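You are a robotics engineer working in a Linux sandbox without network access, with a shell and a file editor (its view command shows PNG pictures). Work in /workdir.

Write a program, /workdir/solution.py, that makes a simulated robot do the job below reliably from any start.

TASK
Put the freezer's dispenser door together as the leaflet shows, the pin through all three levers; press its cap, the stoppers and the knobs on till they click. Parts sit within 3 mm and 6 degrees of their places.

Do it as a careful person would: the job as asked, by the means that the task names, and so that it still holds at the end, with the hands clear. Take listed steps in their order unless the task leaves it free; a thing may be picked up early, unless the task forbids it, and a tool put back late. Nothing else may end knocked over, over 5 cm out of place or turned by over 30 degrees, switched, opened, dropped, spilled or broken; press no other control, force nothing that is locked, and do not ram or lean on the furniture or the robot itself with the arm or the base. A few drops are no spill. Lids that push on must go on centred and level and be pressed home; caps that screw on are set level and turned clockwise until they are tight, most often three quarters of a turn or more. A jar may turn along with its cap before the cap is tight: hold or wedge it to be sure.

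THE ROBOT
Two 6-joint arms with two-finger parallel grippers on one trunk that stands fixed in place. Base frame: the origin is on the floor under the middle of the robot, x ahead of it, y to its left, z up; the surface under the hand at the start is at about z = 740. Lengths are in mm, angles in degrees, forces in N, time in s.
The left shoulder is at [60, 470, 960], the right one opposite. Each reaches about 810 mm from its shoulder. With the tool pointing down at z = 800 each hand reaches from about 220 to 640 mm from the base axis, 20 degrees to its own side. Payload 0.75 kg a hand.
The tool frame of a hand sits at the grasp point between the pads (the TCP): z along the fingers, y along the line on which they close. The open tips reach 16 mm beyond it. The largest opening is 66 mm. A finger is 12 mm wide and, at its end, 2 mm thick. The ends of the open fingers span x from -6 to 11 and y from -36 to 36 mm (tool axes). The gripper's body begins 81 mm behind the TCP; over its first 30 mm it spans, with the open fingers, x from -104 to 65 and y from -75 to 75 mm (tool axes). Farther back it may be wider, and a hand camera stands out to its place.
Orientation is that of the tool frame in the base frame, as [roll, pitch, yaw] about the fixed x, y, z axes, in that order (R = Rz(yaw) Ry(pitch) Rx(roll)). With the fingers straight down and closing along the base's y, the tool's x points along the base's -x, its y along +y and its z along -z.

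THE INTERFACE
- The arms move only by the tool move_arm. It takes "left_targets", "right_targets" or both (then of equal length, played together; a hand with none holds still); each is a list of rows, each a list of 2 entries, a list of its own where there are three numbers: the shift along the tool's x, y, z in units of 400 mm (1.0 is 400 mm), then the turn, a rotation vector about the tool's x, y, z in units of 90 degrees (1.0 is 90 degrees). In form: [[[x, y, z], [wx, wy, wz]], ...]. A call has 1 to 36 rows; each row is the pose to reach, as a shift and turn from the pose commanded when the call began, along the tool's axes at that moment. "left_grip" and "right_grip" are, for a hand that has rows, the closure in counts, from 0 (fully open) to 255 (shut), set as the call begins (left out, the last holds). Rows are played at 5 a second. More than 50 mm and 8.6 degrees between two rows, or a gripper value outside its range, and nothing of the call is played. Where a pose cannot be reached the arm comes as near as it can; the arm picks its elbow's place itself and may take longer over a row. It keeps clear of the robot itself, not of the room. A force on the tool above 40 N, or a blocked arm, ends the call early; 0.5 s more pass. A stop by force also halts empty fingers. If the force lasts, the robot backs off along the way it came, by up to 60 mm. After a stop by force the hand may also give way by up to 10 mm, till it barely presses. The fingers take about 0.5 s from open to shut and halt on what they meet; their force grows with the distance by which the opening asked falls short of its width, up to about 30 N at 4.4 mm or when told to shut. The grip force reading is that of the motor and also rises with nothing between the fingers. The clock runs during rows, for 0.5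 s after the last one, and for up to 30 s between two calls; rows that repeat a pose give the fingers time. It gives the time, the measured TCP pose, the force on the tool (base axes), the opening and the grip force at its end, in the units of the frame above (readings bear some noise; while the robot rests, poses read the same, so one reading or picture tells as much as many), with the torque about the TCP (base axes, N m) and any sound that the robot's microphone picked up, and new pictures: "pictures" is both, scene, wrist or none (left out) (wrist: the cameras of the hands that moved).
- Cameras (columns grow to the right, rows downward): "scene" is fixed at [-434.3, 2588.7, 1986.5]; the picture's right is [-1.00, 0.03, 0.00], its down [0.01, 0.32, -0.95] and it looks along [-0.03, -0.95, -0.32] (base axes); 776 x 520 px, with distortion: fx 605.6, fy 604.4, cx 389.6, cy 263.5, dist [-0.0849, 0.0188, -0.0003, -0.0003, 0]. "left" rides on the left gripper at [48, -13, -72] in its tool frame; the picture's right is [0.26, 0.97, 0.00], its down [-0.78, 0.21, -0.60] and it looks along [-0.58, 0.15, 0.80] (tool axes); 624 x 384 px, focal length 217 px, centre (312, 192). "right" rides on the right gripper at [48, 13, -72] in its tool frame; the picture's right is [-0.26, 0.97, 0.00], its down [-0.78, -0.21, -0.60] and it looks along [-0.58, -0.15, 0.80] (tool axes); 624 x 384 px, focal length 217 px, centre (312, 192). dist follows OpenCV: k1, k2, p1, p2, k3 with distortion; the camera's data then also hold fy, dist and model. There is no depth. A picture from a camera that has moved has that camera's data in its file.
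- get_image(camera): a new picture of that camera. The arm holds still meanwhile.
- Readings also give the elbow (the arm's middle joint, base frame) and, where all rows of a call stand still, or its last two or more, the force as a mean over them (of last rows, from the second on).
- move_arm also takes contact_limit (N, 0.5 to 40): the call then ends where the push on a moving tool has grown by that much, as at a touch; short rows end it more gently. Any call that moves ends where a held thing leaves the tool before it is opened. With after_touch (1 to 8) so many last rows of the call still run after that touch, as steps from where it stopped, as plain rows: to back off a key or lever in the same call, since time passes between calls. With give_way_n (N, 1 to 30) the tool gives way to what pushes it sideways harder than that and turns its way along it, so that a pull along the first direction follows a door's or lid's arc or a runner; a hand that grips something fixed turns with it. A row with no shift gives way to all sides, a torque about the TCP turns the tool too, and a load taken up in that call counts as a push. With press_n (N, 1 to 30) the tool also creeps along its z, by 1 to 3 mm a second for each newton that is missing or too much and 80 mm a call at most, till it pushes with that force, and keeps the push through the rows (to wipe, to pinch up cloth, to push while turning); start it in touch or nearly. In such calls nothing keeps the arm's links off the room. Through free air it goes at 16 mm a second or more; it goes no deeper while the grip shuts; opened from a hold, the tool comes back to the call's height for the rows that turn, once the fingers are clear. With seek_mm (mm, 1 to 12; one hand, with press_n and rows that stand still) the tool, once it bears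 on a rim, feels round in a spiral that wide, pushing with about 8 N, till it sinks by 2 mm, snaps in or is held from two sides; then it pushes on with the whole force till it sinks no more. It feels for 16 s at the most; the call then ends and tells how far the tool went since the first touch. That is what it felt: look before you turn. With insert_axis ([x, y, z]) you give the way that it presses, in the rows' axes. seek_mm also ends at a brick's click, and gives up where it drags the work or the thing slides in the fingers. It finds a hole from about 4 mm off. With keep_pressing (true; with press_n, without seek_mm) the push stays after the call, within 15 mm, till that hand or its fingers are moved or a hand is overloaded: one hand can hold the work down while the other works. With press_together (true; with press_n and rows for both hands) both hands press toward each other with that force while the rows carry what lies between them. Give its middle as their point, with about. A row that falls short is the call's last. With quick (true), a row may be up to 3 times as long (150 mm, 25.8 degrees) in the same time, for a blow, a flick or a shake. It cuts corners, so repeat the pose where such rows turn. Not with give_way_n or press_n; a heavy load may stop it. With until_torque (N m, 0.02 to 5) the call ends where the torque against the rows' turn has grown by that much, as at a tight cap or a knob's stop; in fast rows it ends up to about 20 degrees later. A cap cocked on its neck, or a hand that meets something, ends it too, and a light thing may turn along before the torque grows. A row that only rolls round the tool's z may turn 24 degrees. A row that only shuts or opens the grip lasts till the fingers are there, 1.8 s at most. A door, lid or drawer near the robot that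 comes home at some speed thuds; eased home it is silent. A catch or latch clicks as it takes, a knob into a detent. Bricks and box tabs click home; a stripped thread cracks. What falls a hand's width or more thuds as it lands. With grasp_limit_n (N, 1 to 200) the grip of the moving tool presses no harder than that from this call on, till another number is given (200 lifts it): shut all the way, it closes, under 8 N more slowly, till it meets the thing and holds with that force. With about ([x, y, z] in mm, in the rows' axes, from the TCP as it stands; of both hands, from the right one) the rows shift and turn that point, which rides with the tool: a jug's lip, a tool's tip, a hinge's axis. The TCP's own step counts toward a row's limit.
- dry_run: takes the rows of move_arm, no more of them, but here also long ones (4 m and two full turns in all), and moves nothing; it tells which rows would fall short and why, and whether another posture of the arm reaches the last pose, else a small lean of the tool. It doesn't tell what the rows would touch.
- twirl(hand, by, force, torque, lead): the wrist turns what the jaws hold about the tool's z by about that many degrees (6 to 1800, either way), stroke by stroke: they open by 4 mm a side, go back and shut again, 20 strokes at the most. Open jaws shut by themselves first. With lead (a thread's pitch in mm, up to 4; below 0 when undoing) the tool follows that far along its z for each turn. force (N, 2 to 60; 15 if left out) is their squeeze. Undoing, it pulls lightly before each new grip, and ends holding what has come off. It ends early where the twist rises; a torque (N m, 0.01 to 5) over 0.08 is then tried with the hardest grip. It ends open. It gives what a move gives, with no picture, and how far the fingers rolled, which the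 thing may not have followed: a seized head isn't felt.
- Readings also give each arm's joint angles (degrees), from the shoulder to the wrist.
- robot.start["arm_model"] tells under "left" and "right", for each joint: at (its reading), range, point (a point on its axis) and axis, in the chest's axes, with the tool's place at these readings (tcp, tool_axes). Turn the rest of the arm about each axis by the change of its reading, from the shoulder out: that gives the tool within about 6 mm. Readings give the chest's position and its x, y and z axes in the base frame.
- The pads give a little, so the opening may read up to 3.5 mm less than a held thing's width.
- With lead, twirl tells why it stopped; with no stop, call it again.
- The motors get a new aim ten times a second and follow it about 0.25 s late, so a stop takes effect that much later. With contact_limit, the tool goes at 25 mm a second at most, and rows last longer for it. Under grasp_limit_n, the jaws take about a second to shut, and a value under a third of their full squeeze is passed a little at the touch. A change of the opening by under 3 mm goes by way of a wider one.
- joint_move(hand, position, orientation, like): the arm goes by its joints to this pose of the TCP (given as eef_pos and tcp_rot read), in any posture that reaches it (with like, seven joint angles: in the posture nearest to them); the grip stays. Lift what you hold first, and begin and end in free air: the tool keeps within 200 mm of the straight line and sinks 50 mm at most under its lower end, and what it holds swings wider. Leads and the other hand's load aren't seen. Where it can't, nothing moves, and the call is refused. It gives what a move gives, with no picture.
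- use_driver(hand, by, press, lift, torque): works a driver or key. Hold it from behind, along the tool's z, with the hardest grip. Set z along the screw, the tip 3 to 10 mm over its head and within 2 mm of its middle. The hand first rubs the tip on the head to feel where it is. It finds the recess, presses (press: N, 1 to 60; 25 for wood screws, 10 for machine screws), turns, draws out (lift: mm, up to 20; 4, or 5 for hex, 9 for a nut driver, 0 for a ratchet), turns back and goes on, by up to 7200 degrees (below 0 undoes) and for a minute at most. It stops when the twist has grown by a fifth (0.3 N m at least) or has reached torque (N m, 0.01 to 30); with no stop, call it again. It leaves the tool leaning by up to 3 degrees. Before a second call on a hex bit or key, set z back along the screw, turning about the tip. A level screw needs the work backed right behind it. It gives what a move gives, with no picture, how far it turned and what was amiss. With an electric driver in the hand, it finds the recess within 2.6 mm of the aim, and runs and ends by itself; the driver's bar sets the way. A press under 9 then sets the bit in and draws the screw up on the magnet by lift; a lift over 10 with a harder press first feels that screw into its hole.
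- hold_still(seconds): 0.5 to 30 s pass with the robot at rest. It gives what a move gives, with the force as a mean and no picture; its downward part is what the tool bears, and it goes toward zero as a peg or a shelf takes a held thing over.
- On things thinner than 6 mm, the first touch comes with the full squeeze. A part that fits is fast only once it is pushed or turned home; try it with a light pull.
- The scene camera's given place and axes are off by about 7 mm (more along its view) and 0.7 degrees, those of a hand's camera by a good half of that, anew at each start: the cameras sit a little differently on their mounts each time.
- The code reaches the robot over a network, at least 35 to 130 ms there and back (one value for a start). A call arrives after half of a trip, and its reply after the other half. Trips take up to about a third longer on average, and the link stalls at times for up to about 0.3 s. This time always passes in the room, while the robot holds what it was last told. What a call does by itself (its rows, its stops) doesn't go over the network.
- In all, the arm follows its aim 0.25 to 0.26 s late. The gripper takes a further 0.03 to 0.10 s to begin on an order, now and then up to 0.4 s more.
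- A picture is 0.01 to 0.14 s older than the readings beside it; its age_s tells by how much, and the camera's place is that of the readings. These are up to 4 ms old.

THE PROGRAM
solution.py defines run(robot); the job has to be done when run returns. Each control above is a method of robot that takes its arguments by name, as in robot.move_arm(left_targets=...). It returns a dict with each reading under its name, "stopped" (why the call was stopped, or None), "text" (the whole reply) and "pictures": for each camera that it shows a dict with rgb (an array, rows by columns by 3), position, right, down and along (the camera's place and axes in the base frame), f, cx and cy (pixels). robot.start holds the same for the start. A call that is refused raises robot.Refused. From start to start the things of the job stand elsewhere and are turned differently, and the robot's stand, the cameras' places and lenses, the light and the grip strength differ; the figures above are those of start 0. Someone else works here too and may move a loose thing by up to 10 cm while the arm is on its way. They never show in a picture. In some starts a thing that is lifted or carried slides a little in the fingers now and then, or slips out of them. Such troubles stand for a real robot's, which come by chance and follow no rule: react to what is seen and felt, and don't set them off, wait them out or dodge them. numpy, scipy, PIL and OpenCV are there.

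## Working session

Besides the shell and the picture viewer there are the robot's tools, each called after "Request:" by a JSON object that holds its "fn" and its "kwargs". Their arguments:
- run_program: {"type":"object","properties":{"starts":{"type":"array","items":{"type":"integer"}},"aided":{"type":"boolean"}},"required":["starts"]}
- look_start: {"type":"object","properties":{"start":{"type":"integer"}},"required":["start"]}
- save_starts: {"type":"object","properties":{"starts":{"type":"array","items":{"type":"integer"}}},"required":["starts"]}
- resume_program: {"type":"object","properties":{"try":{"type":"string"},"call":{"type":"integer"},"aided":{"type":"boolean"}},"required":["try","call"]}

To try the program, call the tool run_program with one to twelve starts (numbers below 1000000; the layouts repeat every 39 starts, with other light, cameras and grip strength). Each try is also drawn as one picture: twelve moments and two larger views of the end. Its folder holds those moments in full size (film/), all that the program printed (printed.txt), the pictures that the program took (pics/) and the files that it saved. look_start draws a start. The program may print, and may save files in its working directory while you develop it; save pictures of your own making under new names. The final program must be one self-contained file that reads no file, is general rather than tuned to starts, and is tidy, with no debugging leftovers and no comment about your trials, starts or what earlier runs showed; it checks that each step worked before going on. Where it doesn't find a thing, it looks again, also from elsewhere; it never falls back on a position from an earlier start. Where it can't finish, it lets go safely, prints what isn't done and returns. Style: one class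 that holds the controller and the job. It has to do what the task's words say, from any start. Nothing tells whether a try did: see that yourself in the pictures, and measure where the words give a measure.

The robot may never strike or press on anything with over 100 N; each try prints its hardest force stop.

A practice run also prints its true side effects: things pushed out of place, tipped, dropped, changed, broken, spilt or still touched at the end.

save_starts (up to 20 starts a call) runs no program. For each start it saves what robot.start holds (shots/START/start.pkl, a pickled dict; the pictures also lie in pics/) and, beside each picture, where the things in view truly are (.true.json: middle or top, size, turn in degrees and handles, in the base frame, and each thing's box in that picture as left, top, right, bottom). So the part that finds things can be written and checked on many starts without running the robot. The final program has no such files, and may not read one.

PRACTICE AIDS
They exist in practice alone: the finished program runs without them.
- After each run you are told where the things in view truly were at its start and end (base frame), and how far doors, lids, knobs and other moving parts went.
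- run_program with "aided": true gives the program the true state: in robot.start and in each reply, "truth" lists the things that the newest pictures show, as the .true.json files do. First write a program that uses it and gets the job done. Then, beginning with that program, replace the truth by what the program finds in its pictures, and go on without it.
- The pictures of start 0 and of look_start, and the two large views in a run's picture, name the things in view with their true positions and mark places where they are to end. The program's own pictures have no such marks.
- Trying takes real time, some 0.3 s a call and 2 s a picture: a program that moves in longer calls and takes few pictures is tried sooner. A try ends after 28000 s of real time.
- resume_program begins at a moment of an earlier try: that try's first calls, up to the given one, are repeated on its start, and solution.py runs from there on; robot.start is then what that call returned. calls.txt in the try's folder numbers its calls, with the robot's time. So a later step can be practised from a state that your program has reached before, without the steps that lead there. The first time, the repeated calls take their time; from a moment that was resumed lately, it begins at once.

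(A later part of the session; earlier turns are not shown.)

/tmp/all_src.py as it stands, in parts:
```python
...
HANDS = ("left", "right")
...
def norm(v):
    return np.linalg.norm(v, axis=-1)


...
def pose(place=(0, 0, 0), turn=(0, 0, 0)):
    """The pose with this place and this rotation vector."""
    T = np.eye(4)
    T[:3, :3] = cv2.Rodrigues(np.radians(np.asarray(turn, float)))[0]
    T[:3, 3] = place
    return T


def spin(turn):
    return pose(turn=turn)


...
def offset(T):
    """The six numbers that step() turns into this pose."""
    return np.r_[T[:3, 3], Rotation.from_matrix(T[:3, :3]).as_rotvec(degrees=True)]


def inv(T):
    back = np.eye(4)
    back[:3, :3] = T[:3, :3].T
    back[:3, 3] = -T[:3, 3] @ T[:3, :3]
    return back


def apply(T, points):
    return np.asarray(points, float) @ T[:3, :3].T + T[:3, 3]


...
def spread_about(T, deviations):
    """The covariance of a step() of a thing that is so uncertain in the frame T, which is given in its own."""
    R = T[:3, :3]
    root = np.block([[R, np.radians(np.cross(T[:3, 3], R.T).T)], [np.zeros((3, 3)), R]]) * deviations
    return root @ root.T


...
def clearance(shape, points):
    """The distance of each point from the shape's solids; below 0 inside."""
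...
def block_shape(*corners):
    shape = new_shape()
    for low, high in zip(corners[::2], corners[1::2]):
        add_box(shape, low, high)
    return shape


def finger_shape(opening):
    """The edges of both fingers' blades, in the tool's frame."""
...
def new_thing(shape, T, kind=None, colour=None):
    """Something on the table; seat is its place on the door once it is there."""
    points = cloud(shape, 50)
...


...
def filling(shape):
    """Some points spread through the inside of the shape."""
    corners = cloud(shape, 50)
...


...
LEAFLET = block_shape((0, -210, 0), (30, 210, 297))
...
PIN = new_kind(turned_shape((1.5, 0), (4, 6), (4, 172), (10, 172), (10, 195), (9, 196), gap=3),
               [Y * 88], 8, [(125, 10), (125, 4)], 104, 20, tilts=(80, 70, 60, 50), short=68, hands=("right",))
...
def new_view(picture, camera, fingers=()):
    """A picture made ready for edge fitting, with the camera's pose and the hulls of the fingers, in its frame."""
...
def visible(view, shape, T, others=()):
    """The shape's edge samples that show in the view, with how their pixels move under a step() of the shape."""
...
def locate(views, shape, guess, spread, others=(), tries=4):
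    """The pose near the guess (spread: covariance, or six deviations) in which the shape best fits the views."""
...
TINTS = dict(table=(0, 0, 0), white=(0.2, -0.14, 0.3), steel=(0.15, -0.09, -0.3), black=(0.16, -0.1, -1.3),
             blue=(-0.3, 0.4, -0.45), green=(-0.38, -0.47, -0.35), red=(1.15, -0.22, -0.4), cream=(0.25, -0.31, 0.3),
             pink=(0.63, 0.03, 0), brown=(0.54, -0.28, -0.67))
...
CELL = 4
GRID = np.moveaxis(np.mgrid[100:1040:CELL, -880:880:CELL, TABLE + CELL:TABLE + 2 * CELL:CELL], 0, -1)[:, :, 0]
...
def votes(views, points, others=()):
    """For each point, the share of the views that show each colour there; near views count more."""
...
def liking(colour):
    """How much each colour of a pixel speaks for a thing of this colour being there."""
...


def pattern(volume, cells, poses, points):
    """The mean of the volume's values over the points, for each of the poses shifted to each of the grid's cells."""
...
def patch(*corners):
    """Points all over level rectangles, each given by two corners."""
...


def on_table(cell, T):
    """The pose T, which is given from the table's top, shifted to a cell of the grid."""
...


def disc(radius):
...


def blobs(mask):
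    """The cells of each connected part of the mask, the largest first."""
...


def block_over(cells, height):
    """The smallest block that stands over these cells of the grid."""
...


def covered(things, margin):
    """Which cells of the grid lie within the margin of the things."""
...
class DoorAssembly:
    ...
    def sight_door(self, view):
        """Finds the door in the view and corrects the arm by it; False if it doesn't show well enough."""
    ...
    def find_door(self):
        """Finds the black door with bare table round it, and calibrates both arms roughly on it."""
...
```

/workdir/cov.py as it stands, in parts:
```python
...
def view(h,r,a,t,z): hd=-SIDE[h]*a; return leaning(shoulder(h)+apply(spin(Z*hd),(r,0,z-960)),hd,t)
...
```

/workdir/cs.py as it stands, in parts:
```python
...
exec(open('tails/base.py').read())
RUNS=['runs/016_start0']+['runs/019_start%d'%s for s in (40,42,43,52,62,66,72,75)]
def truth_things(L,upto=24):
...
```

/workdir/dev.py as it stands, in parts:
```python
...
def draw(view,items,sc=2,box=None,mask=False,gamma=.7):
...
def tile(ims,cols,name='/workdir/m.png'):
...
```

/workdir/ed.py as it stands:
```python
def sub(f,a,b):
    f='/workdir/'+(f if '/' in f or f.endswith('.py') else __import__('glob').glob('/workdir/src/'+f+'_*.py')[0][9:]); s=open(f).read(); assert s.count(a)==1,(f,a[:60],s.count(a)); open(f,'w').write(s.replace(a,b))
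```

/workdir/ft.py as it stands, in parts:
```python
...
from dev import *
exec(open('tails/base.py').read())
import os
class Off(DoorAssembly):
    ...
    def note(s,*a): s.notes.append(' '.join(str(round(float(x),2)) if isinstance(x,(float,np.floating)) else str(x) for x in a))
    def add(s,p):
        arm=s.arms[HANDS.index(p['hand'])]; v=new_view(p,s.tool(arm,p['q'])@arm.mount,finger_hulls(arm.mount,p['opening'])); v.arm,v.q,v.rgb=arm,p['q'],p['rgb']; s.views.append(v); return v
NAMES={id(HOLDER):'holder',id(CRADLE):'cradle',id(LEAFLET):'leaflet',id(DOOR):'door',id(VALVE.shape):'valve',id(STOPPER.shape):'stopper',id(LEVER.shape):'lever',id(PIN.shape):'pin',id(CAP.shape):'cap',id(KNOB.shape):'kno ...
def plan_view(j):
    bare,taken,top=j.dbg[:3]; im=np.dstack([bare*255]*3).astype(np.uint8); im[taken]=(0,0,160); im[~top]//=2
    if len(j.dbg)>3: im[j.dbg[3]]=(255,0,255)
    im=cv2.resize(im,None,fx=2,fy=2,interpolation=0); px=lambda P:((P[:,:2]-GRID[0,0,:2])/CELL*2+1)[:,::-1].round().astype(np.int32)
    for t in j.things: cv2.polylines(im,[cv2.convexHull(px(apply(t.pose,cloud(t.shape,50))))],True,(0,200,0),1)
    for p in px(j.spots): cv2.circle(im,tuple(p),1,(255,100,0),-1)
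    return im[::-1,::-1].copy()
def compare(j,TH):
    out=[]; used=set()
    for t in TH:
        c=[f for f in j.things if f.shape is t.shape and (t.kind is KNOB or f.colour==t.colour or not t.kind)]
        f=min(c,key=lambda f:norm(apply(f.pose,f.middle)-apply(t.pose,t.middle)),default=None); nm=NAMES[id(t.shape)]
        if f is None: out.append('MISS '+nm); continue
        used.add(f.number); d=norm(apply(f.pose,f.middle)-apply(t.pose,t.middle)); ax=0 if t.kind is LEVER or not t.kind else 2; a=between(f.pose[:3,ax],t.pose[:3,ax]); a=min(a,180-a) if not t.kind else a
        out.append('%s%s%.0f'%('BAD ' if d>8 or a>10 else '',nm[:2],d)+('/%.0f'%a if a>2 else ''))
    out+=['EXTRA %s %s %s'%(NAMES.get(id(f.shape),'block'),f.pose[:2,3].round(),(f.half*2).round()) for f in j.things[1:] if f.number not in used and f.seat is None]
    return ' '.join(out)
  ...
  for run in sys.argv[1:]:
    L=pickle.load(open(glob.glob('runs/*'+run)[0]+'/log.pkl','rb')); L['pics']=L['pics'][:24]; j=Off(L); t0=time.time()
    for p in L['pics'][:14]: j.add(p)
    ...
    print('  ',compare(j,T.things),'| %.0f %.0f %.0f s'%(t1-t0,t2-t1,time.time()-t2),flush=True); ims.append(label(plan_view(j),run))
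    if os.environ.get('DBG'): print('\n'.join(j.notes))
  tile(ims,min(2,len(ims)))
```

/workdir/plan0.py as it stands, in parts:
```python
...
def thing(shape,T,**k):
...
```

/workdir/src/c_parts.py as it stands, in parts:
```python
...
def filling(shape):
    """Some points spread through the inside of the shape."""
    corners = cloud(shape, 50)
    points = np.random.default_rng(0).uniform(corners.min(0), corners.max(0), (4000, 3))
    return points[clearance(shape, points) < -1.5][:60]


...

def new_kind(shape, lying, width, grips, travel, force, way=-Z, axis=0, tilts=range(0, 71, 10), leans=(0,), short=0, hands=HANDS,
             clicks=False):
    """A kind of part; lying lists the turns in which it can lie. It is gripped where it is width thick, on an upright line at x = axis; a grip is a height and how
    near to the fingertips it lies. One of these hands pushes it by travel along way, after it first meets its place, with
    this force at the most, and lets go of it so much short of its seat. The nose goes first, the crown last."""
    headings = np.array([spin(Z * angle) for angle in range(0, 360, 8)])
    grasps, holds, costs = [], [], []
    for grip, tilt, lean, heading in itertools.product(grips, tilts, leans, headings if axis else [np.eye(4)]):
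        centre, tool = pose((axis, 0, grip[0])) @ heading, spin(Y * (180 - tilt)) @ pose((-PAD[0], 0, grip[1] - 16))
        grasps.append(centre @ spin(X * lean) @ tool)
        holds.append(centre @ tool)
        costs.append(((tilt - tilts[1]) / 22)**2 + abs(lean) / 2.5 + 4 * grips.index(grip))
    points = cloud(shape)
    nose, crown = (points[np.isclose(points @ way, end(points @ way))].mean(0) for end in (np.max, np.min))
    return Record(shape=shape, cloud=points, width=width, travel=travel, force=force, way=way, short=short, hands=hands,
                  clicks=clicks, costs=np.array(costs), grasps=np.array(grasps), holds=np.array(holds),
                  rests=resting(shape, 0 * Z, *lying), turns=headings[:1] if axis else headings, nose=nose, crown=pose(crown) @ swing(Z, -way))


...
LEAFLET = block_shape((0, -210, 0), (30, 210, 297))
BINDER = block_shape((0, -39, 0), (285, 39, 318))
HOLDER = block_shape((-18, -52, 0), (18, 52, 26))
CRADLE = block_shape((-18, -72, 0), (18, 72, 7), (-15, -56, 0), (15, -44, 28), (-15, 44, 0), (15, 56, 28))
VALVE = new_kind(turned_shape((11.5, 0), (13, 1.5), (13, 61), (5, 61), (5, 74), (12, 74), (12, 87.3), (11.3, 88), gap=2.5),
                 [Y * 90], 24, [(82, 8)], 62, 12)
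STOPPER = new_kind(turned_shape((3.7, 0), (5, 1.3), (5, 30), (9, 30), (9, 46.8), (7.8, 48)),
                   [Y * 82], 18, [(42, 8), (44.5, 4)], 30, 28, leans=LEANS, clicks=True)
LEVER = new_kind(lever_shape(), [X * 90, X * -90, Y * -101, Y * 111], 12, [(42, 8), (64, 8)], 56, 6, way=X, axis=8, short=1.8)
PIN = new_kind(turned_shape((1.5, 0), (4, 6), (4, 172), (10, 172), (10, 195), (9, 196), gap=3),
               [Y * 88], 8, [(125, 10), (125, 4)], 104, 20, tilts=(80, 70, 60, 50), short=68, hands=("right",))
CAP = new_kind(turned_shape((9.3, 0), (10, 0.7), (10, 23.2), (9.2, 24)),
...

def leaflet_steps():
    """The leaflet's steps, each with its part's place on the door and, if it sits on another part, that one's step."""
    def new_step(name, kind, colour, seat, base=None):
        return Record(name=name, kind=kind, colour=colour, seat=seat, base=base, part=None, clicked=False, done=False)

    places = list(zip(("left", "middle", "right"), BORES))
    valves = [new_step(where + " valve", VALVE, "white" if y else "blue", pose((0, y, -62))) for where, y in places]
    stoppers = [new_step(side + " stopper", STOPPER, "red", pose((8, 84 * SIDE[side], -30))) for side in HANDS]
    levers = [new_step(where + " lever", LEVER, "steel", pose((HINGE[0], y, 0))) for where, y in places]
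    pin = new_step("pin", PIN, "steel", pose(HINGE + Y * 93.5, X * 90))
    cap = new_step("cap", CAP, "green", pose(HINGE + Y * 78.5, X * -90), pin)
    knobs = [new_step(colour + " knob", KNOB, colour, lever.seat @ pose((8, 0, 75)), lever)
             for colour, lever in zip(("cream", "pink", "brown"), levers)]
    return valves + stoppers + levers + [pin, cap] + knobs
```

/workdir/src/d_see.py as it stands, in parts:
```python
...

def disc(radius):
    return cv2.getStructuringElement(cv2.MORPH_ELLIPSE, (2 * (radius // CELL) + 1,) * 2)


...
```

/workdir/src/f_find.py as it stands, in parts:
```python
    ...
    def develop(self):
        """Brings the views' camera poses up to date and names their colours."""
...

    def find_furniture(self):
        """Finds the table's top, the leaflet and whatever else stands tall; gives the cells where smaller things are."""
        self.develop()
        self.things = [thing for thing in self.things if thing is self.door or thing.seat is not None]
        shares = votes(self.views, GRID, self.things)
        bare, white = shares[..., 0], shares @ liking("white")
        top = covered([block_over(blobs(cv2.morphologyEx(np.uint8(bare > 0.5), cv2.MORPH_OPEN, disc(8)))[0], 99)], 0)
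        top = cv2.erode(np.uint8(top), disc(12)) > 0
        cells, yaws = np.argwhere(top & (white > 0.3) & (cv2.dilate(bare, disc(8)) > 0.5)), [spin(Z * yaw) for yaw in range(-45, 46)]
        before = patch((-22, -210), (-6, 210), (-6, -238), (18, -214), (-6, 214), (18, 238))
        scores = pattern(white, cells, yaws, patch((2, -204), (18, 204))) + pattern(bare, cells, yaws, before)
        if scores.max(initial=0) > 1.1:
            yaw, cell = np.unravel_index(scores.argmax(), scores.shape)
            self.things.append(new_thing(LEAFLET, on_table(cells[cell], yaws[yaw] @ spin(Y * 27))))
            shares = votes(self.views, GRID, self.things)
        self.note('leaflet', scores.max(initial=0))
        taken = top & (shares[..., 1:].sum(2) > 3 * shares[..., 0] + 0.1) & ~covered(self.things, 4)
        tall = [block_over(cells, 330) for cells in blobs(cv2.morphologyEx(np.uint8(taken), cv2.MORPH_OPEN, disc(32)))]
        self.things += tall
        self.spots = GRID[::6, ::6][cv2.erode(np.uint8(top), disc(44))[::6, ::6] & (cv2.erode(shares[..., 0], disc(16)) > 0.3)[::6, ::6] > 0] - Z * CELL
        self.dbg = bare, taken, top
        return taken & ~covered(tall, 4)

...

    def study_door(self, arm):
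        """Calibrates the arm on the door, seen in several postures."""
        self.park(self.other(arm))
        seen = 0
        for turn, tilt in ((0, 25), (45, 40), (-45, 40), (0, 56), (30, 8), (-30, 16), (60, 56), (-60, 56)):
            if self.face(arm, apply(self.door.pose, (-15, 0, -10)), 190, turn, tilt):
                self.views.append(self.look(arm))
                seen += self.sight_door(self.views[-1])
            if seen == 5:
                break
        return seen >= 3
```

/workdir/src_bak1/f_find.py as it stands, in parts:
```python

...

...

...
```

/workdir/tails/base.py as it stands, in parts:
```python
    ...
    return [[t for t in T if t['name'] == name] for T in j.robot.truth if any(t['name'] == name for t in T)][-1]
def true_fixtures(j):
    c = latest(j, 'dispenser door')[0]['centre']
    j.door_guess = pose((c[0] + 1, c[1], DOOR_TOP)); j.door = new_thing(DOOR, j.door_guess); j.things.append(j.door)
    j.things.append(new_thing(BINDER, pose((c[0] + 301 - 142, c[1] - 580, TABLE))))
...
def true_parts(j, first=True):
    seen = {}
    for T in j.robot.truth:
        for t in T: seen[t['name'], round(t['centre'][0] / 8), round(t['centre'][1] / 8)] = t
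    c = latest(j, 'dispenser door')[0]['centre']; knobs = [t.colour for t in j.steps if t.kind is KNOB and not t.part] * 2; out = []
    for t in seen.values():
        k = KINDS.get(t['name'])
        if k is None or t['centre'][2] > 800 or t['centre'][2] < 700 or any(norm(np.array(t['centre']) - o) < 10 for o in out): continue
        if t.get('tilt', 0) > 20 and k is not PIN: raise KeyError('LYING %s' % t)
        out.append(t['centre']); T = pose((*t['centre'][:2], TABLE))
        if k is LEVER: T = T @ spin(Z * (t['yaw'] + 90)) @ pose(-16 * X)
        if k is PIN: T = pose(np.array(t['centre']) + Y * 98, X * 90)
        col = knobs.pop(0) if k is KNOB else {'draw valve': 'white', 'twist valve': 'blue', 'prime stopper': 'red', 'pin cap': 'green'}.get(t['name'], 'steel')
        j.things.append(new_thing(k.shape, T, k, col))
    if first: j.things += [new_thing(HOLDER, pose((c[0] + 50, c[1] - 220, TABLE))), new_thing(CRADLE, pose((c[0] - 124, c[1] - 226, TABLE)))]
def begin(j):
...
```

View /workdir/m.png

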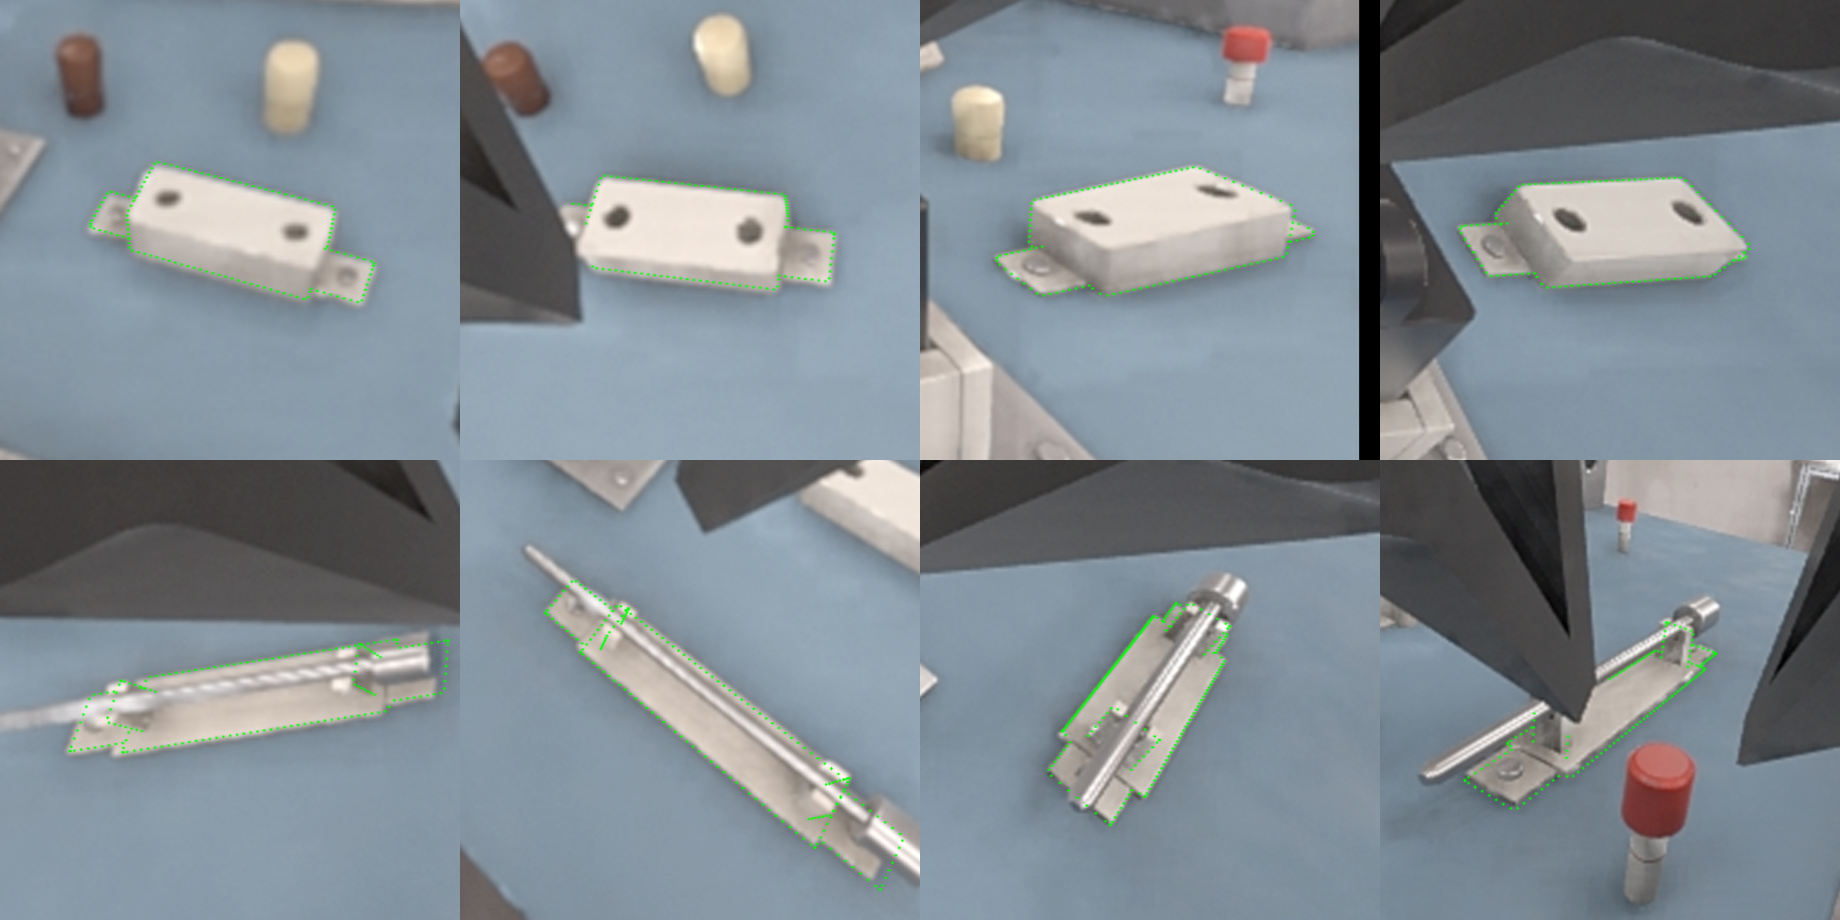

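```bash
cd /workdir && python - <<'EOF'
from ed import sub
sub('c','''BINDER = block_shape((0, -39, 0), (285, 39, 318))
HOLDER = block_shape((-18, -52, 0), (18, 52, 26))
CRADLE = block_shape((-18, -72, 0), (18, 72, 7), (-15, -56, 0), (15, -44, 28), (-15, 44, 0), (15, 56, 28))
''','''LEAFLET_FOOT = block_shape((0, -210, 0), (195, 210, 2))
HOLDER = block_shape((-17.5, -42.6, 0), (17.5, 42.6, 25), (-11, -65, 0), (11, 65, 4))
CRADLE = block_shape((-16, -59.5, 0), (16, 59.5, 3), (-12, -84, 0), (12, 84, 2.5),
                     (-10, -54, 0), (10, -46, 26), (-10, 46, 0), (10, 54, 26))
''')
sub('c','< -1.5][:60]','< -1.2][:60]')
sub('c','''def leaflet_steps():''','''PIN.rests.append(pose((-109, 0, 22), Y * 90))           # on the cradle


def leaflet_steps():''')
sub('c','''clicks=True)


PIN.rests''','''clicks=True)
PIN.rests''')
sub('c','''def new_kind(''','''def all_round(rests, turns, gap):
    """The resting poses with every heading that makes a difference."""
    return np.array([spin(Z * yaw) @ T for T in rests for yaw in range(0, 1 if turns > 1 and T[2, 2] > 0.9 else 360, gap)])


def new_kind(''')
sub('tails/base.py',"def true_fixtures","BINDER = block_shape((0, -39, 0), (285, 39, 318))\ndef true_fixtures")
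sub('tails/base.py',"c[0] + 50, c[1] - 220","c[0] + 26, c[1] - 260")
sub('tails/base.py',"c[0] - 124, c[1] - 226","c[0] - 124, c[1] - 237")
s=open('src/f_find.py').read(); a=s.index('    def find_furniture'); b=s.index('    def study_door')
open('src/f_find.py','w').write(s[:a]+'''    def find_leaflet(self, shares):
        """Finds the leaflet by its long white lower edge with bare table before it."""
        bare, white = shares[..., 0], shares @ liking("white")
        cells, yaws = np.argwhere((white > 0.3) & (cv2.dilate(bare, disc(8)) > 0.5)), [spin(Z * yaw) for yaw in range(-45, 46)]
        before = patch((-22, -210), (-6, 210), (-6, -238), (18, -214), (-6, 214), (18, 238))
        scores = pattern(white, cells, yaws, patch((2, -204), (18, 204))) + pattern(bare, cells, yaws, before)
        self.note('leaflet', scores.max(initial=0))
        if scores.max(initial=0) > 1.1:
            yaw, cell = np.unravel_index(scores.argmax(), scores.shape)
            foot = on_table(cells[cell], yaws[yaw])
            self.things += [new_thing(LEAFLET, foot @ spin(Y * 27)), new_thing(LEAFLET_FOOT, foot)]

    def find_furniture(self):
        """Finds the table's top, its free spots, the leaflet and other large things, which count as tall; gives
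        the cells that smaller things stand on."""
        self.develop()
        self.things = [thing for thing in self.things if thing is self.door or thing.seat is not None]
        shares = votes(self.views, GRID, self.things)
        top = shrunk(covered([block_over(blobs(shrunk(shares[..., 0] > 0.5, 8))[0], 99)], 0), 4)
        self.find_leaflet(shares * top[..., None])
        shares = votes(self.views, GRID, self.things)
        taken = top & (shares[..., 1:].sum(2) > 3 * shares[..., 0] + 0.1) & ~covered(self.things, 8)
        self.things += [block_over(cells, 330) for cells in blobs(grown(shrunk(taken, 32), 32))]
        self.spots = GRID[::6, ::6][(shrunk(top, 40) & shrunk(shares[..., 0] > 0.3, 16))[::6, ::6]] - Z * CELL
        self.dbg = shares[..., 0], taken, top
        return taken & ~covered(self.things, 8)

    def find_things(self):
        """Lists the things on the table anew: the known shapes one by one, where colours and edges show them, and
        a plain block for anything else."""
        taken = self.find_furniture()
        near, cells = grown(taken, 12), np.argwhere(grown(taken, 4))
        points = GRID[near][:, None] + np.outer(range(23), Z * CELL)
        shares = votes(self.views, points, self.things)
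        wanted = [(shape, [np.eye(4)], None, "white") for shape in (HOLDER, CRADLE)]
        wanted += [(task.kind.shape, task.kind.rests, task.kind, task.colour) for task in self.steps if not task.part]
        volume = np.full((*taken.shape, 23), -1, np.float32)
        for shape, rests, kind, colour in wanted:
            volume[near] = shares @ liking(colour)
            poses = all_round(rests, len(kind.turns) if kind else 1, 10)
            T = self.best_match(shape, poses, cells, pattern(volume, cells, poses, filling(shape)))
            if T is not None:
                self.things.append(new_thing(shape, T, kind, colour))
                inside = clearance(shape, apply(inv(T), points.reshape(-1, 3))) < 2
                shares[inside.reshape(points.shape[:2])] = np.eye(len(TINTS))[0]
        volume[near] = shares[..., 0] < 0.25
        for rest in blobs(grown(shrunk(taken & ~covered(self.things, 12), 8), 8)):
            self.things.append(block_over(rest, CELL * (2 + volume[tuple(rest.T)].cumprod(1).sum(1).max())))
        self.dbg += (taken & ~covered(self.things, 10),)

    def best_match(self, shape, poses, cells, scores):
        """Of the poses with the best scores, the one whose edges show best; None if none of them shows."""
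        best, floor = (0.36, None), max(0.15, scores.max(initial=0) - 0.3)
        for _ in range(8):
            if scores.max(initial=0) <= floor:
                break
            k, cell = np.unravel_index(scores.argmax(), scores.shape)
            guess, distances = on_table(cells[cell], poses[k]), norm(cells - cells[cell]) * CELL
            views = sorted(self.views, key=lambda view: -visible(view, shape, guess, self.things).weight.sum()
                           / norm((view.camera - guess)[:3, 3]))
            fit = locate(views[:5], shape, guess, spread_about(inv(poses[k]), (3, 3, 0.7, 0.3, 0.3, 6)), self.things, 1)
            self.note('   cand', NAMES[id(shape)], guess[:3, 3], k, scores[k, cell], fit.score, fit.seen, fit.surprise)
            best = max(best, (fit.score - 0.002 * fit.surprise, fit.pose), key=lambda choice: choice[0])
            alike = np.einsum("nij,ij->n", poses[:, :3, :3], poses[k, :3, :3]) > 2.4
            scores[np.ix_(alike, distances < 22)] = -1
            if fit.score > 0.47:
                scores[:, distances > 30] = -1
        self.note(' BEST', NAMES[id(shape)], best[0])
        return best[1]

'''+s[b:])
sub('d','''def disc(radius):
    return cv2.getStructuringElement(cv2.MORPH_ELLIPSE, (2 * (radius // CELL) + 1,) * 2)
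''','''def grown(mask, radius):
    return cv2.dilate(np.uint8(mask), cv2.getStructuringElement(cv2.MORPH_ELLIPSE, (2 * radius // CELL + 1,) * 2)) > 0


def shrunk(mask, radius):
    return ~grown(~mask, radius)
''')
sub('f','(cv2.dilate(bare, disc(8)) > 0.5)','grown(bare > 0.5, 8)')
sub('ft.py','NAMES={id(HOLDER)','''def _x(): pass
NAMES={id(LEAFLET_FOOT):'foot',id(HOLDER)''')
sub('ft.py',"if f.number not in used and f.seat is None]","if f.number not in used and f.seat is None and f.shape is not LEAFLET_FOOT]")
sub('ft.py',"def _x(): pass\n","import dev\n")
sub('ft.py',"def plan_view","dev.NAMES=NAMES\ndef plan_view")
sub('ft.py',"    if os.environ.get('DBG')","    print('    ',*[n.split()[1][:2]+n.split()[2] for n in j.notes if 'BEST' in n],j.notes[0])\n    if os.environ.get('DBG')")
sub('ft.py',"tile(ims,min(2,len(ims)))","tile(ims,min(2,len(ims)),os.environ.get('OUT','m.png'))")
EOF
export OMP_NUM_THREADS=1; OUT=m0.png python ft.py 016_start0 019_start40 019_start42 019_start43 > p0.txt 2>&1 & OUT=m1.png python ft.py 019_start52 019_start62 019_start66 019_start72 019_start75 > p1.txt 2>&1; wait; cat p0.txt p1.txt
```

```text
016_start0 door True 10 guess [-3. -2. -0.  0.  0. -0.] fit [ 0.2 -0.3 -0.   0.   0.   0.1] errors 0.7
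   va3 le3 va3 BAD le149/81 va3 le2 pi4 kn4 kn3 kn4 st2 st4 ca2 ho3 cr4 le5 EXTRA block [ 770. -588.] [288.  92. 330.] EXTRA block [474. 252.] [32. 28. 36.] EXTRA block [444. 270.] [24. 20. 40.] | 6 3 23 s
     ho0.61 cr0.49 va0.56 va0.54 va0.52 st0.58 st0.55 le0.45 le0.52 le0.36 pi0.52 ca0.63 kn0.57 kn0.57 kn0.65 leaflet 1.69
019_start40 door True 9 guess [ 9. -1.  0.  0. -0. -0.] fit [ 0.3  0.   0.1  0.   0.  -0. ] errors 0.5
   va2 le4 va3 le3 va3 le3 pi4 kn3 kn3 kn3 st2 ca3 st3 ho3 cr4 le6 EXTRA block [ 762. -580.] [108. 288. 330.] EXTRA block [864. -20.] [ 22.  18. 100.] | 6 3 21 s
     ho0.64 cr0.49 va0.55 va0.58 va0.52 st0.54 st0.52 le0.54 le0.52 le0.55 pi0.46 ca0.63 kn0.63 kn0.56 kn0.58 leaflet 1.76
019_start42 door True 10 guess [ 7.  3.  0.  0.  0. -0.] fit [-0.2  0.9 -0.   0.   0.  -0. ] errors 0.9
   va5 le4 va5 le4 va4 le4 pi3 kn4 kn4 kn4 st4 ca4 st4 ho3 cr5 le8 EXTRA block [ 782. -678.] [104. 232. 330.] EXTRA block [ 684. -476.] [22. 18. 36.] | 6 3 19 s
     ho0.59 cr0.44 va0.52 va0.55 va0.5 st0.54 st0.56 le0.54 le0.52 le0.54 pi0.48 ca0.61 kn0.49 kn0.58 kn0.61 leaflet 1.75
019_start43 door True 7 guess [19. -5.  0.  0. -0.  5.] fit [1.7 0.9 0.  0.  0.  0.3] errors 0.6
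   va5 le5 va5 le6 va4 le5 pi4 kn4 kn4 st4 ca5 kn4 st3 ho4 cr5 le5 EXTRA block [ 762. -678.] [288. 104. 330.] EXTRA block [ 712. -572.] [28. 28. 36.] | 4 3 22 s
     ho0.6 cr0.43 va0.49 va0.59 va0.52 st0.58 st0.55 le0.56 le0.48 le0.47 pi0.54 ca0.69 kn0.55 kn0.57 kn0.66 leaflet 1.8
019_start52 door True 8 guess [-2.  2. -0.  0.  0.  5.] fit [-0.7  0.3 -0.4 -0.   0.1  0.2] errors 0.6
   va3 le3 va4 le3 va3 le3 pi3 kn3 kn3 kn2 st3 st3 ca3 ho2 cr3 le0 EXTRA block [ 718. -632.] [100. 296. 330.] | 6 3 24 s
     ho0.62 cr0.5 va0.59 va0.58 va0.56 st0.51 st0.59 le0.54 le0.58 le0.48 pi0.54 ca0.68 kn0.64 kn0.6 kn0.65 leaflet 1.71
019_start62 door True 8 guess [-4. -2.  0. -0.  0.  5.] fit [ 0.3  0.7  0.  -0.   0.   0.3] errors 0.5
   va5 le4 va3 le4 va3 le4 pi2 kn3 kn2 st1 st3 ca3 kn3 ho3 cr1 le5 EXTRA block [ 764. -686.] [104. 292. 330.] | 6 4 23 s
     ho0.61 cr0.48 va0.55 va0.58 va0.56 st0.6 st0.53 le0.51 le0.52 le0.54 pi0.52 ca0.66 kn0.61 kn0.57 kn0.64 leaflet 1.73
019_start66 door True 9 guess [ 5. -9.  0. -0.  0.  4.] fit [ 0.5 -1.1  0.  -0.  -0.  -0.4] errors 0.4
   va6 le2 va4 le5 va7 le6 pi5 kn6 kn7 kn4 st7 st6 ca4 ho7 cr7 BAD le10 EXTRA block [ 772. -672.] [108. 292. 330.] | 6 3 17 s
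     ho0.6 cr0.52 va0.58 va0.59 va0.53 st0.58 st0.57 le0.54 le0.45 le0.59 pi0.55 ca0.65 kn0.64 kn0.6 kn0.66 leaflet 1.78
019_start72 door True 8 guess [ 1.  4.  0. -0.  0.  0.] fit [ 0.7  0.4 -0.  -0.   0.  -0.1] errors 0.6
   va1 le2 va2 le2 va3 le3 pi2 kn3 kn3 kn3 st3 st2 ca2 ho3 cr3 BAD le10 EXTRA block [ 760. -680.] [108. 284. 330.] | 4 3 21 s
     ho0.59 cr0.47 va0.48 va0.57 va0.55 st0.53 st0.5 le0.53 le0.56 le0.51 pi0.47 ca0.56 kn0.54 kn0.58 kn0.61 leaflet 1.74
019_start75 door True 9 guess [-1.  4.  0.  0. -0. -0.] fit [ 0.7  0.7  0.1  0.  -0.  -0.1] errors 3.9
   va3 BAD le152/16 va4 BAD le313/153 va5 le6 pi4 kn4 kn4 kn3 st3 st4 ca4 ho3 cr3 le4 EXTRA block [ 716. -630.] [104. 284. 330.] EXTRA block [378. 356.] [52. 32. 88.] EXTRA block [508. 242.] [30. 53. 44.] EXTRA block [ 218. -422.] [34. 19. 28.] | 6 3 24 s
     ho0.61 cr0.49 va0.59 va0.5 va0.45 st0.5 st0.5 le0.42 le0.36 le0.36 pi0.52 ca0.59 kn0.6 kn0.57 kn0.64 leaflet 1.76
```

```bash
cd /workdir && export OMP_NUM_THREADS=1; DBG=1 OUT=m0.png python ft.py 016_start0 > p0.txt 2>&1 & DBG=1 OUT=m1.png python ft.py 019_start75 > p1.txt 2>&1; wait; grep -h lever p0.txt p1.txt; python - <<'EOF'
import cv2,numpy as np
cv2.imwrite('m.png',np.hstack([cv2.imread('m0.png'),cv2.imread('m1.png')]))
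EOF
grep door runs/019_start75/notes.txt | head -30
```

```text
   cand lever [660.1 235.  739.6] 21 0.91 0.33 688.8 3.29
   cand lever [ 741.2 -532.   782.9] 162 0.9 0.15 568.94 4.3
   cand lever [653.  223.9 739.6] 6 0.89 0.47 622.17 8.32
   cand lever [656.  238.  739.6] 27 0.88 0.23 731.72 0.31
   cand lever [ 709.2 -532.   782.9] 162 0.88 0.13 553.08 0.59
   cand lever [650.2 229.6 739.6] 1 0.87 0.43 600.71 22.53
   cand lever [ 654.8 -532.   782.9] 144 0.87 0.18 384.75 1.66
   cand lever [ 773.2 -532.   782.9] 162 0.87 0.18 606.73 6.71
 BEST lever 0.45
   cand lever [ 741.2 -532.   782.9] 162 0.9 0.15 568.94 4.3
   cand lever [ 709.2 -532.   782.9] 162 0.88 0.13 553.08 0.59
   cand lever [ 654.8 -532.   782.9] 144 0.87 0.18 384.75 1.66
   cand lever [ 773.2 -532.   782.9] 162 0.87 0.18 606.73 6.71
   cand lever [ 678.8 -532.   782.9] 144 0.86 0.15 413.83 2.3
   cand lever [301.3 271.  739.6] 4 0.81 0.53 778.88 8.6
   cand lever [308.8 289.2 739.6] 25 0.77 0.35 823.78 17.97
   cand lever [313.2 280.8 739.6] 20 0.74 0.32 836.02 33.17
 BEST lever 0.52
   cand lever [ 741.2 -532.   782.9] 162 0.9 0.15 568.94 4.3
   cand lever [ 709.2 -532.   782.9] 162 0.88 0.13 553.08 0.59
   cand lever [ 654.8 -532.   782.9] 144 0.87 0.18 384.75 1.66
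   cand lever [ 773.2 -532.   782.9] 162 0.87 0.18 606.73 6.71
   cand lever [ 678.8 -532.   782.9] 144 0.86 0.15 413.83 2.3
   cand lever [ 702.8 -536.   782.9] 144 0.81 0.13 446.17 4.69
   cand lever [ 645.  -532.   753.7] 126 0.77 0.18 499.01 1.81
   cand lever [ 677.  -532.   753.7] 126 0.77 0.19 513.43 1.97
 BEST lever 0.36
   cand lever [557.6 121.8 739.6] 28 0.79 0.51 914.48 50.89
   cand lever [550.8 116.8 739.6] 34 0.79 0.51 918.1 42.37
   cand lever [561.  118.7 739.6] 23 0.75 0.3 855.84 9.85
   cand lever [551.9 109.  739.6] 3 0.74 0.28 810.19 3.86
   cand lever [561.6 106.2 739.6] 8 0.74 0.25 915.37 11.4
   cand lever [561.  105.3 739.6] 13 0.7 0.3 939.25 12.85
   cand lever [562.  116.  739.6] 18 0.69 0.25 878.32 8.87
   cand lever [541.3 124.1 750.6] 39 0.6 0.13 906.55 0.67
 BEST lever 0.42
   cand lever [ 294.5 -267.4  782.9] 170 0.76 0.3 511.1 0.46
   cand lever [ 296.  -309.2  782.9] 153 0.71 0.35 577.47 15.29
   cand lever [ 292.  -306.8  782.9] 171 0.71 0.29 473.78 10.74
   cand lever [ 714.8 -172.   782.9] 144 0.7 0.19 243.81 0.61
   cand lever [ 296.  -273.2  782.9] 153 0.7 0.34 638.31 32.68
   cand lever [501.  256.1 739.6] 30 0.69 0.41 754.04 25.58
   cand lever [ 769.2 -172.   782.9] 162 0.69 0.22 285.69 1.05
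   cand lever [ 297.5 -372.6  782.9] 152 0.69 0.32 487.09 1.44
 BEST lever 0.36
   cand lever [ 294.5 -267.4  782.9] 170 0.76 0.3 511.1 0.46
   cand lever [ 296.  -309.2  782.9] 153 0.71 0.35 577.47 15.29
   cand lever [ 292.  -306.8  782.9] 171 0.71 0.29 473.78 10.74
   cand lever [ 714.8 -172.   782.9] 144 0.7 0.19 243.81 0.61
   cand lever [ 296.  -273.2  782.9] 153 0.7 0.34 638.31 32.68
   cand lever [501.  256.1 739.6] 30 0.69 0.41 754.04 25.58
   cand lever [ 769.2 -172.   782.9] 162 0.69 0.22 285.69 1.05
   cand lever [ 297.5 -372.6  782.9] 152 0.69 0.32 487.09 1.44
 BEST lever 0.36
[34] door right True [ 0. -0. -0.  0.  0. -0.] 0.01
[36] door right True [-0.  -0.3  0.3 -0.1  0.3  0. ] 1.03
[38] door right True [ 0.   0.  -0.   0.   0.1  0.1] 0.22
[40] door right True [ 0.2  0.1 -0.1 -0.1  0.2  0. ] 0.61
[42] door right True [ 0.1 -0.1  0.1  0.1  0.1  0.1] 0.49
[45] door left True [-0.  -0.  -0.   0.  -0.1  0. ] 0.06
[47] door left True [-0.2  0.5  0.4 -0.2  0.2 -0.2] 4.43
[49] door left True [-0.5 -0.8 -0.5 -0.1 -0.4  0.1] 3.99
[51] door left True [-0.1  0.   0.1  0.3 -0.2  0.2] 6.23
[53] door left True [ 0.2  0.9 -0.8 -0.3 -0.1 -0.1] 12.03
[63] door left True [-0.1  0.5 -0.8 -0.1 -0.2 -0.1] 6.24
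[67] door left True [ 0.1  0.3 -0.5 -0.2 -0.2 -0.1] 4.05
[90] door left True [-0.1  0.1 -0.7 -0.  -0.4 -0. ] 5.32
[146] door left True [ 0.2 -0.1  0.3 -0.1 -0.2  0. ] 1.61
[155] door left True [ 0.2  0.1  0.5 -0.1 -0.1 -0. ] 1.6
[182] door left True [ 0.2 -0.3 -0.  -0.1 -0.1 -0.1] 0.75
[196] door right True [ 0.2 -0.3  0.2 -0.   0.2  0.1] 1.74
[200] door right True [-0.1 -0.1 -0.1 -0.   0.1  0.1] 0.48
[222] door right True [-0.1 -0.   0.1 -0.   0.1  0.1] 0.3
[233] door right True [ 0.2 -0.1  0.2  0.1  0.   0.1] 0.51
[238] door right True [ 0.  -0.1  0.1  0.1  0.1  0.1] 0.14
[250] door right True [-0.1 -0.2 -0.2  0.1  0.   0.1] 0.88
[264] door right True [-0.1 -0.1 -0.1  0.2 -0.  -0. ] 0.58
[269] door right True [-0.2  0.1  0.1  0.1 -0.1  0. ] 0.46
[280] door right True [-0.   0.2 -0.3  0.1  0.   0. ] 0.6
[295] door left True [-0.1 -0.2 -0.9  0.   0.   0.1] 1.92
[298] door left True [-0.1 -0.1 -1.1  0.   0.   0. ] 2.62
[307] door left True [-0.2  0.5 -0.5 -0.1  0.1 -0. ] 4.7
[311] door left True [ 0.3  0.5 -0.6  0.   0.3  0. ] 4.72
[322] door left True [ 0.2  0.  -0.9 -0.2  0.3  0. ] 3.44
```

```bash
cd /workdir && cat > t.py <<'EOF'
from ft import *
for run in sys.argv[1:]:
    L=pickle.load(open(glob.glob('runs/*'+run)[0]+'/log.pkl','rb')); j=Off(L)
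    for p in L['pics'][:14]: j.add(p)
    loc=dev.locate
    def spy(*a,**k):
        f=loc(*a,**k); print('   ',[v is a[0][0] for v in j.views].index(True),'%.2f %.0f %.0f'%(f.score,f.seen,f.surprise)); return f
    dev.locate=spy; j.find_door(); print(j.errors[:12],L['errors'][:12],sep='\n')
    for p in L['pics'][14:24]: j.sight_door(j.add(p))
    print(j.errors[:24],L['errors'][:24],sep='\n'); print([(s.arm.hand[0],round(s.misfit)) for s in j.sightings]); dev.locate=loc
EOF
OMP_NUM_THREADS=1 python t.py 019_start75
```

```text
    9 0.59 496 1
    12 0.60 479 3
    2 0.57 446 2
    10 0.62 407 3
    6 0.67 326 2
    3 0.62 248 8
    8 0.62 182 0
    5 0.64 178 1
    7 0.53 106 0
    13 0.61 94 0
    1 0.53 50 0
    0 0.46 62 2
    4 0.00 0 0
    11 0.00 0 0
[ 0.3 -0.3 -0.6 -1.3  0.6 -0.6  0.5  0.  -0.5  0.1 -0.3 -0. ]
[ 0.2 -0.4  0.6 -0.8 -1.  -0.7  2.2 -2.  -4.4  0.1  0.3 -0. ]
    14 0.62 691 1
    15 0.66 536 2
    16 0.60 666 1
    17 0.55 489 1
    18 0.65 548 1
    19 0.60 720 11
    20 0.56 676 22
    21 0.61 518 15
    22 0.50 492 2
    23 0.61 737 9
[ 0.3 -0.3  0.4 -0.9 -1.  -0.6  2.2 -1.4 -3.7  0.6  0.1 -0.   0.4  0.1  0.  -1.6 -0.7  0.2 -0.1  0.  -0.2 -0.  -0.   0. ]
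[ 0.2 -0.4  0.6 -0.8 -1.  -0.7  2.2 -2.  -4.4  0.1  0.3 -0.   0.5  0.1  0.  -1.6 -0.7  0.2 -0.1  0.1 -0.5 -0.   0.   0. ]
[('r', 1), ('r', 1), ('l', 5), ('r', 2), ('l', 3), ('l', 10), ('r', 0), ('l', 2), ('r', 2), ('r', 1), ('r', 1), ('r', 0), ('r', 0), ('r', 0), ('l', 8), ('l', 12), ('l', 4), ('l', 1), ('l', 9)]
```

```bash
cd /workdir && cat > t.py <<'EOF'
from dev import *
ims=[]
for run in sorted(glob.glob('runs/019_start*'))+['runs/016_start0']:
    try: L=pickle.load(open(run+'/log.pkl','rb'))
    except: continue
    for h in HANDS:
        P=[p for p in L['pics'] if p['hand']==h]; m=P[0]['mount']; k=12*HANDS.index(h); out=[]
        for p in P[:12:2]:
            v=new_view(p,m); f=locate([v],finger_shape(p['opening']),np.eye(4),[3.5]*3+[.4]*3); out.append(np.r_[offset(f.pose)[:3],f.score])
        out=np.array(out); print(run[-2:],h,'mount',m[:3,3],'tweak',L['errors'][k+6:k+9],'refit',np.median(out,0),'sd',out.std(0))
        if run[-2:]=='75':
            for p in P[2:3]: v=new_view(p,m); v.rgb=p['rgb']; ims.append(draw(v,[(finger_shape(p['opening']),np.eye(4))],1.5,gamma=.5))
tile(ims,2)
EOF
OMP_NUM_THREADS=1 python t.py
```

```text
40 left mount [ 49.78 -10.63 -73.99] tweak [-0.17 -0.21  0.31] refit [0.08 0.05 0.08 0.72] sd [0.01 0.02 0.06 0.03]
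40 right mount [ 42.22  14.93 -71.5 ] tweak [ 0.53 -0.31  0.18] refit [ 0.03  0.01 -0.03  0.69] sd [0.02 0.02 0.12 0.02]
42 left mount [ 42.01 -12.3  -67.43] tweak [ 0.06  0.85 -0.12] refit [0.01 0.   0.05 0.7 ] sd [0.02 0.02 0.04 0.05]
42 right mount [ 54.89  16.06 -79.01] tweak [ 0.    0.01 -0.66] refit [ 0.02  0.02 -0.11  0.72] sd [0.04 0.03 0.16 0.04]
43 left mount [ 47.87 -11.59 -69.25] tweak [-0.31  0.01  0.2 ] refit [ 0.02  0.02 -0.08  0.73] sd [0.02 0.01 0.05 0.01]
43 right mount [ 45.33  10.29 -64.95] tweak [-0.09 -0.24 -0.15] refit [ 0.   -0.   -0.04  0.71] sd [0.02 0.01 0.03 0.04]
52 left mount [ 41.84 -12.39 -72.2 ] tweak [-0.09  0.44  0.15] refit [ 0.01 -0.03 -0.07  0.7 ] sd [0.01 0.01 0.04 0.04]
52 right mount [ 44.64  13.15 -69.76] tweak [-0.33 -0.3   0.17] refit [ 0.03 -0.   -0.11  0.7 ] sd [0.02 0.02 0.06 0.03]
62 left mount [ 44.19  -8.91 -67.93] tweak [ 0.39  0.25 -0.17] refit [ 0.01 -0.03 -0.04  0.72] sd [0.01 0.02 0.03 0.03]
62 right mount [ 47.06  13.82 -69.64] tweak [-0.25 -0.24 -0.26] refit [ 0.06  0.02 -0.17  0.71] sd [0.02 0.02 0.08 0.04]
66 left mount [ 46.56 -14.93 -72.82] tweak [ 0.27 -0.07  0.24] refit [ 0.02 -0.01 -0.08  0.7 ] sd [0.02 0.02 0.06 0.03]
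66 right mount [ 56.07  13.21 -70.9 ] tweak [-0.29  0.08 -0.19] refit [ 0.03 -0.04 -0.09  0.71] sd [0.02 0.01 0.04 0.08]
72 left mount [ 52.01 -13.37 -68.68] tweak [ 0.2  -0.01 -0.28] refit [ 0.   -0.02 -0.09  0.72] sd [0.01 0.01 0.03 0.02]
72 right mount [ 50.69  14.29 -72.03] tweak [-0.31 -0.2  -0.51] refit [-0.04 -0.02 -0.01  0.72] sd [0.02 0.03 0.09 0.04]
75 left mount [ 50.15 -11.74 -74.2 ] tweak [ 2.16 -1.97 -4.36] refit [-2.62  2.64  6.08  0.72] sd [0.03 0.02 0.08 0.02]
75 right mount [ 47.67  13.31 -69.65] tweak [-0.06  0.05 -0.49] refit [ 0.05 -0.02 -0.13  0.72] sd [0.01 0.02 0.06 0.05]
t0 left mount [ 49.2  -14.64 -69.98] tweak [0.08 0.16 0.01] refit [-0.05 -0.04 -0.17  0.71] sd [0.02 0.03 0.05 0.04]
t0 right mount [ 45.06   9.71 -71.7 ] tweak [-0.76 -0.48  0.35] refit [ 0.01  0.1  -0.36  0.71] sd [0.01 0.01 0.03 0.03]
```

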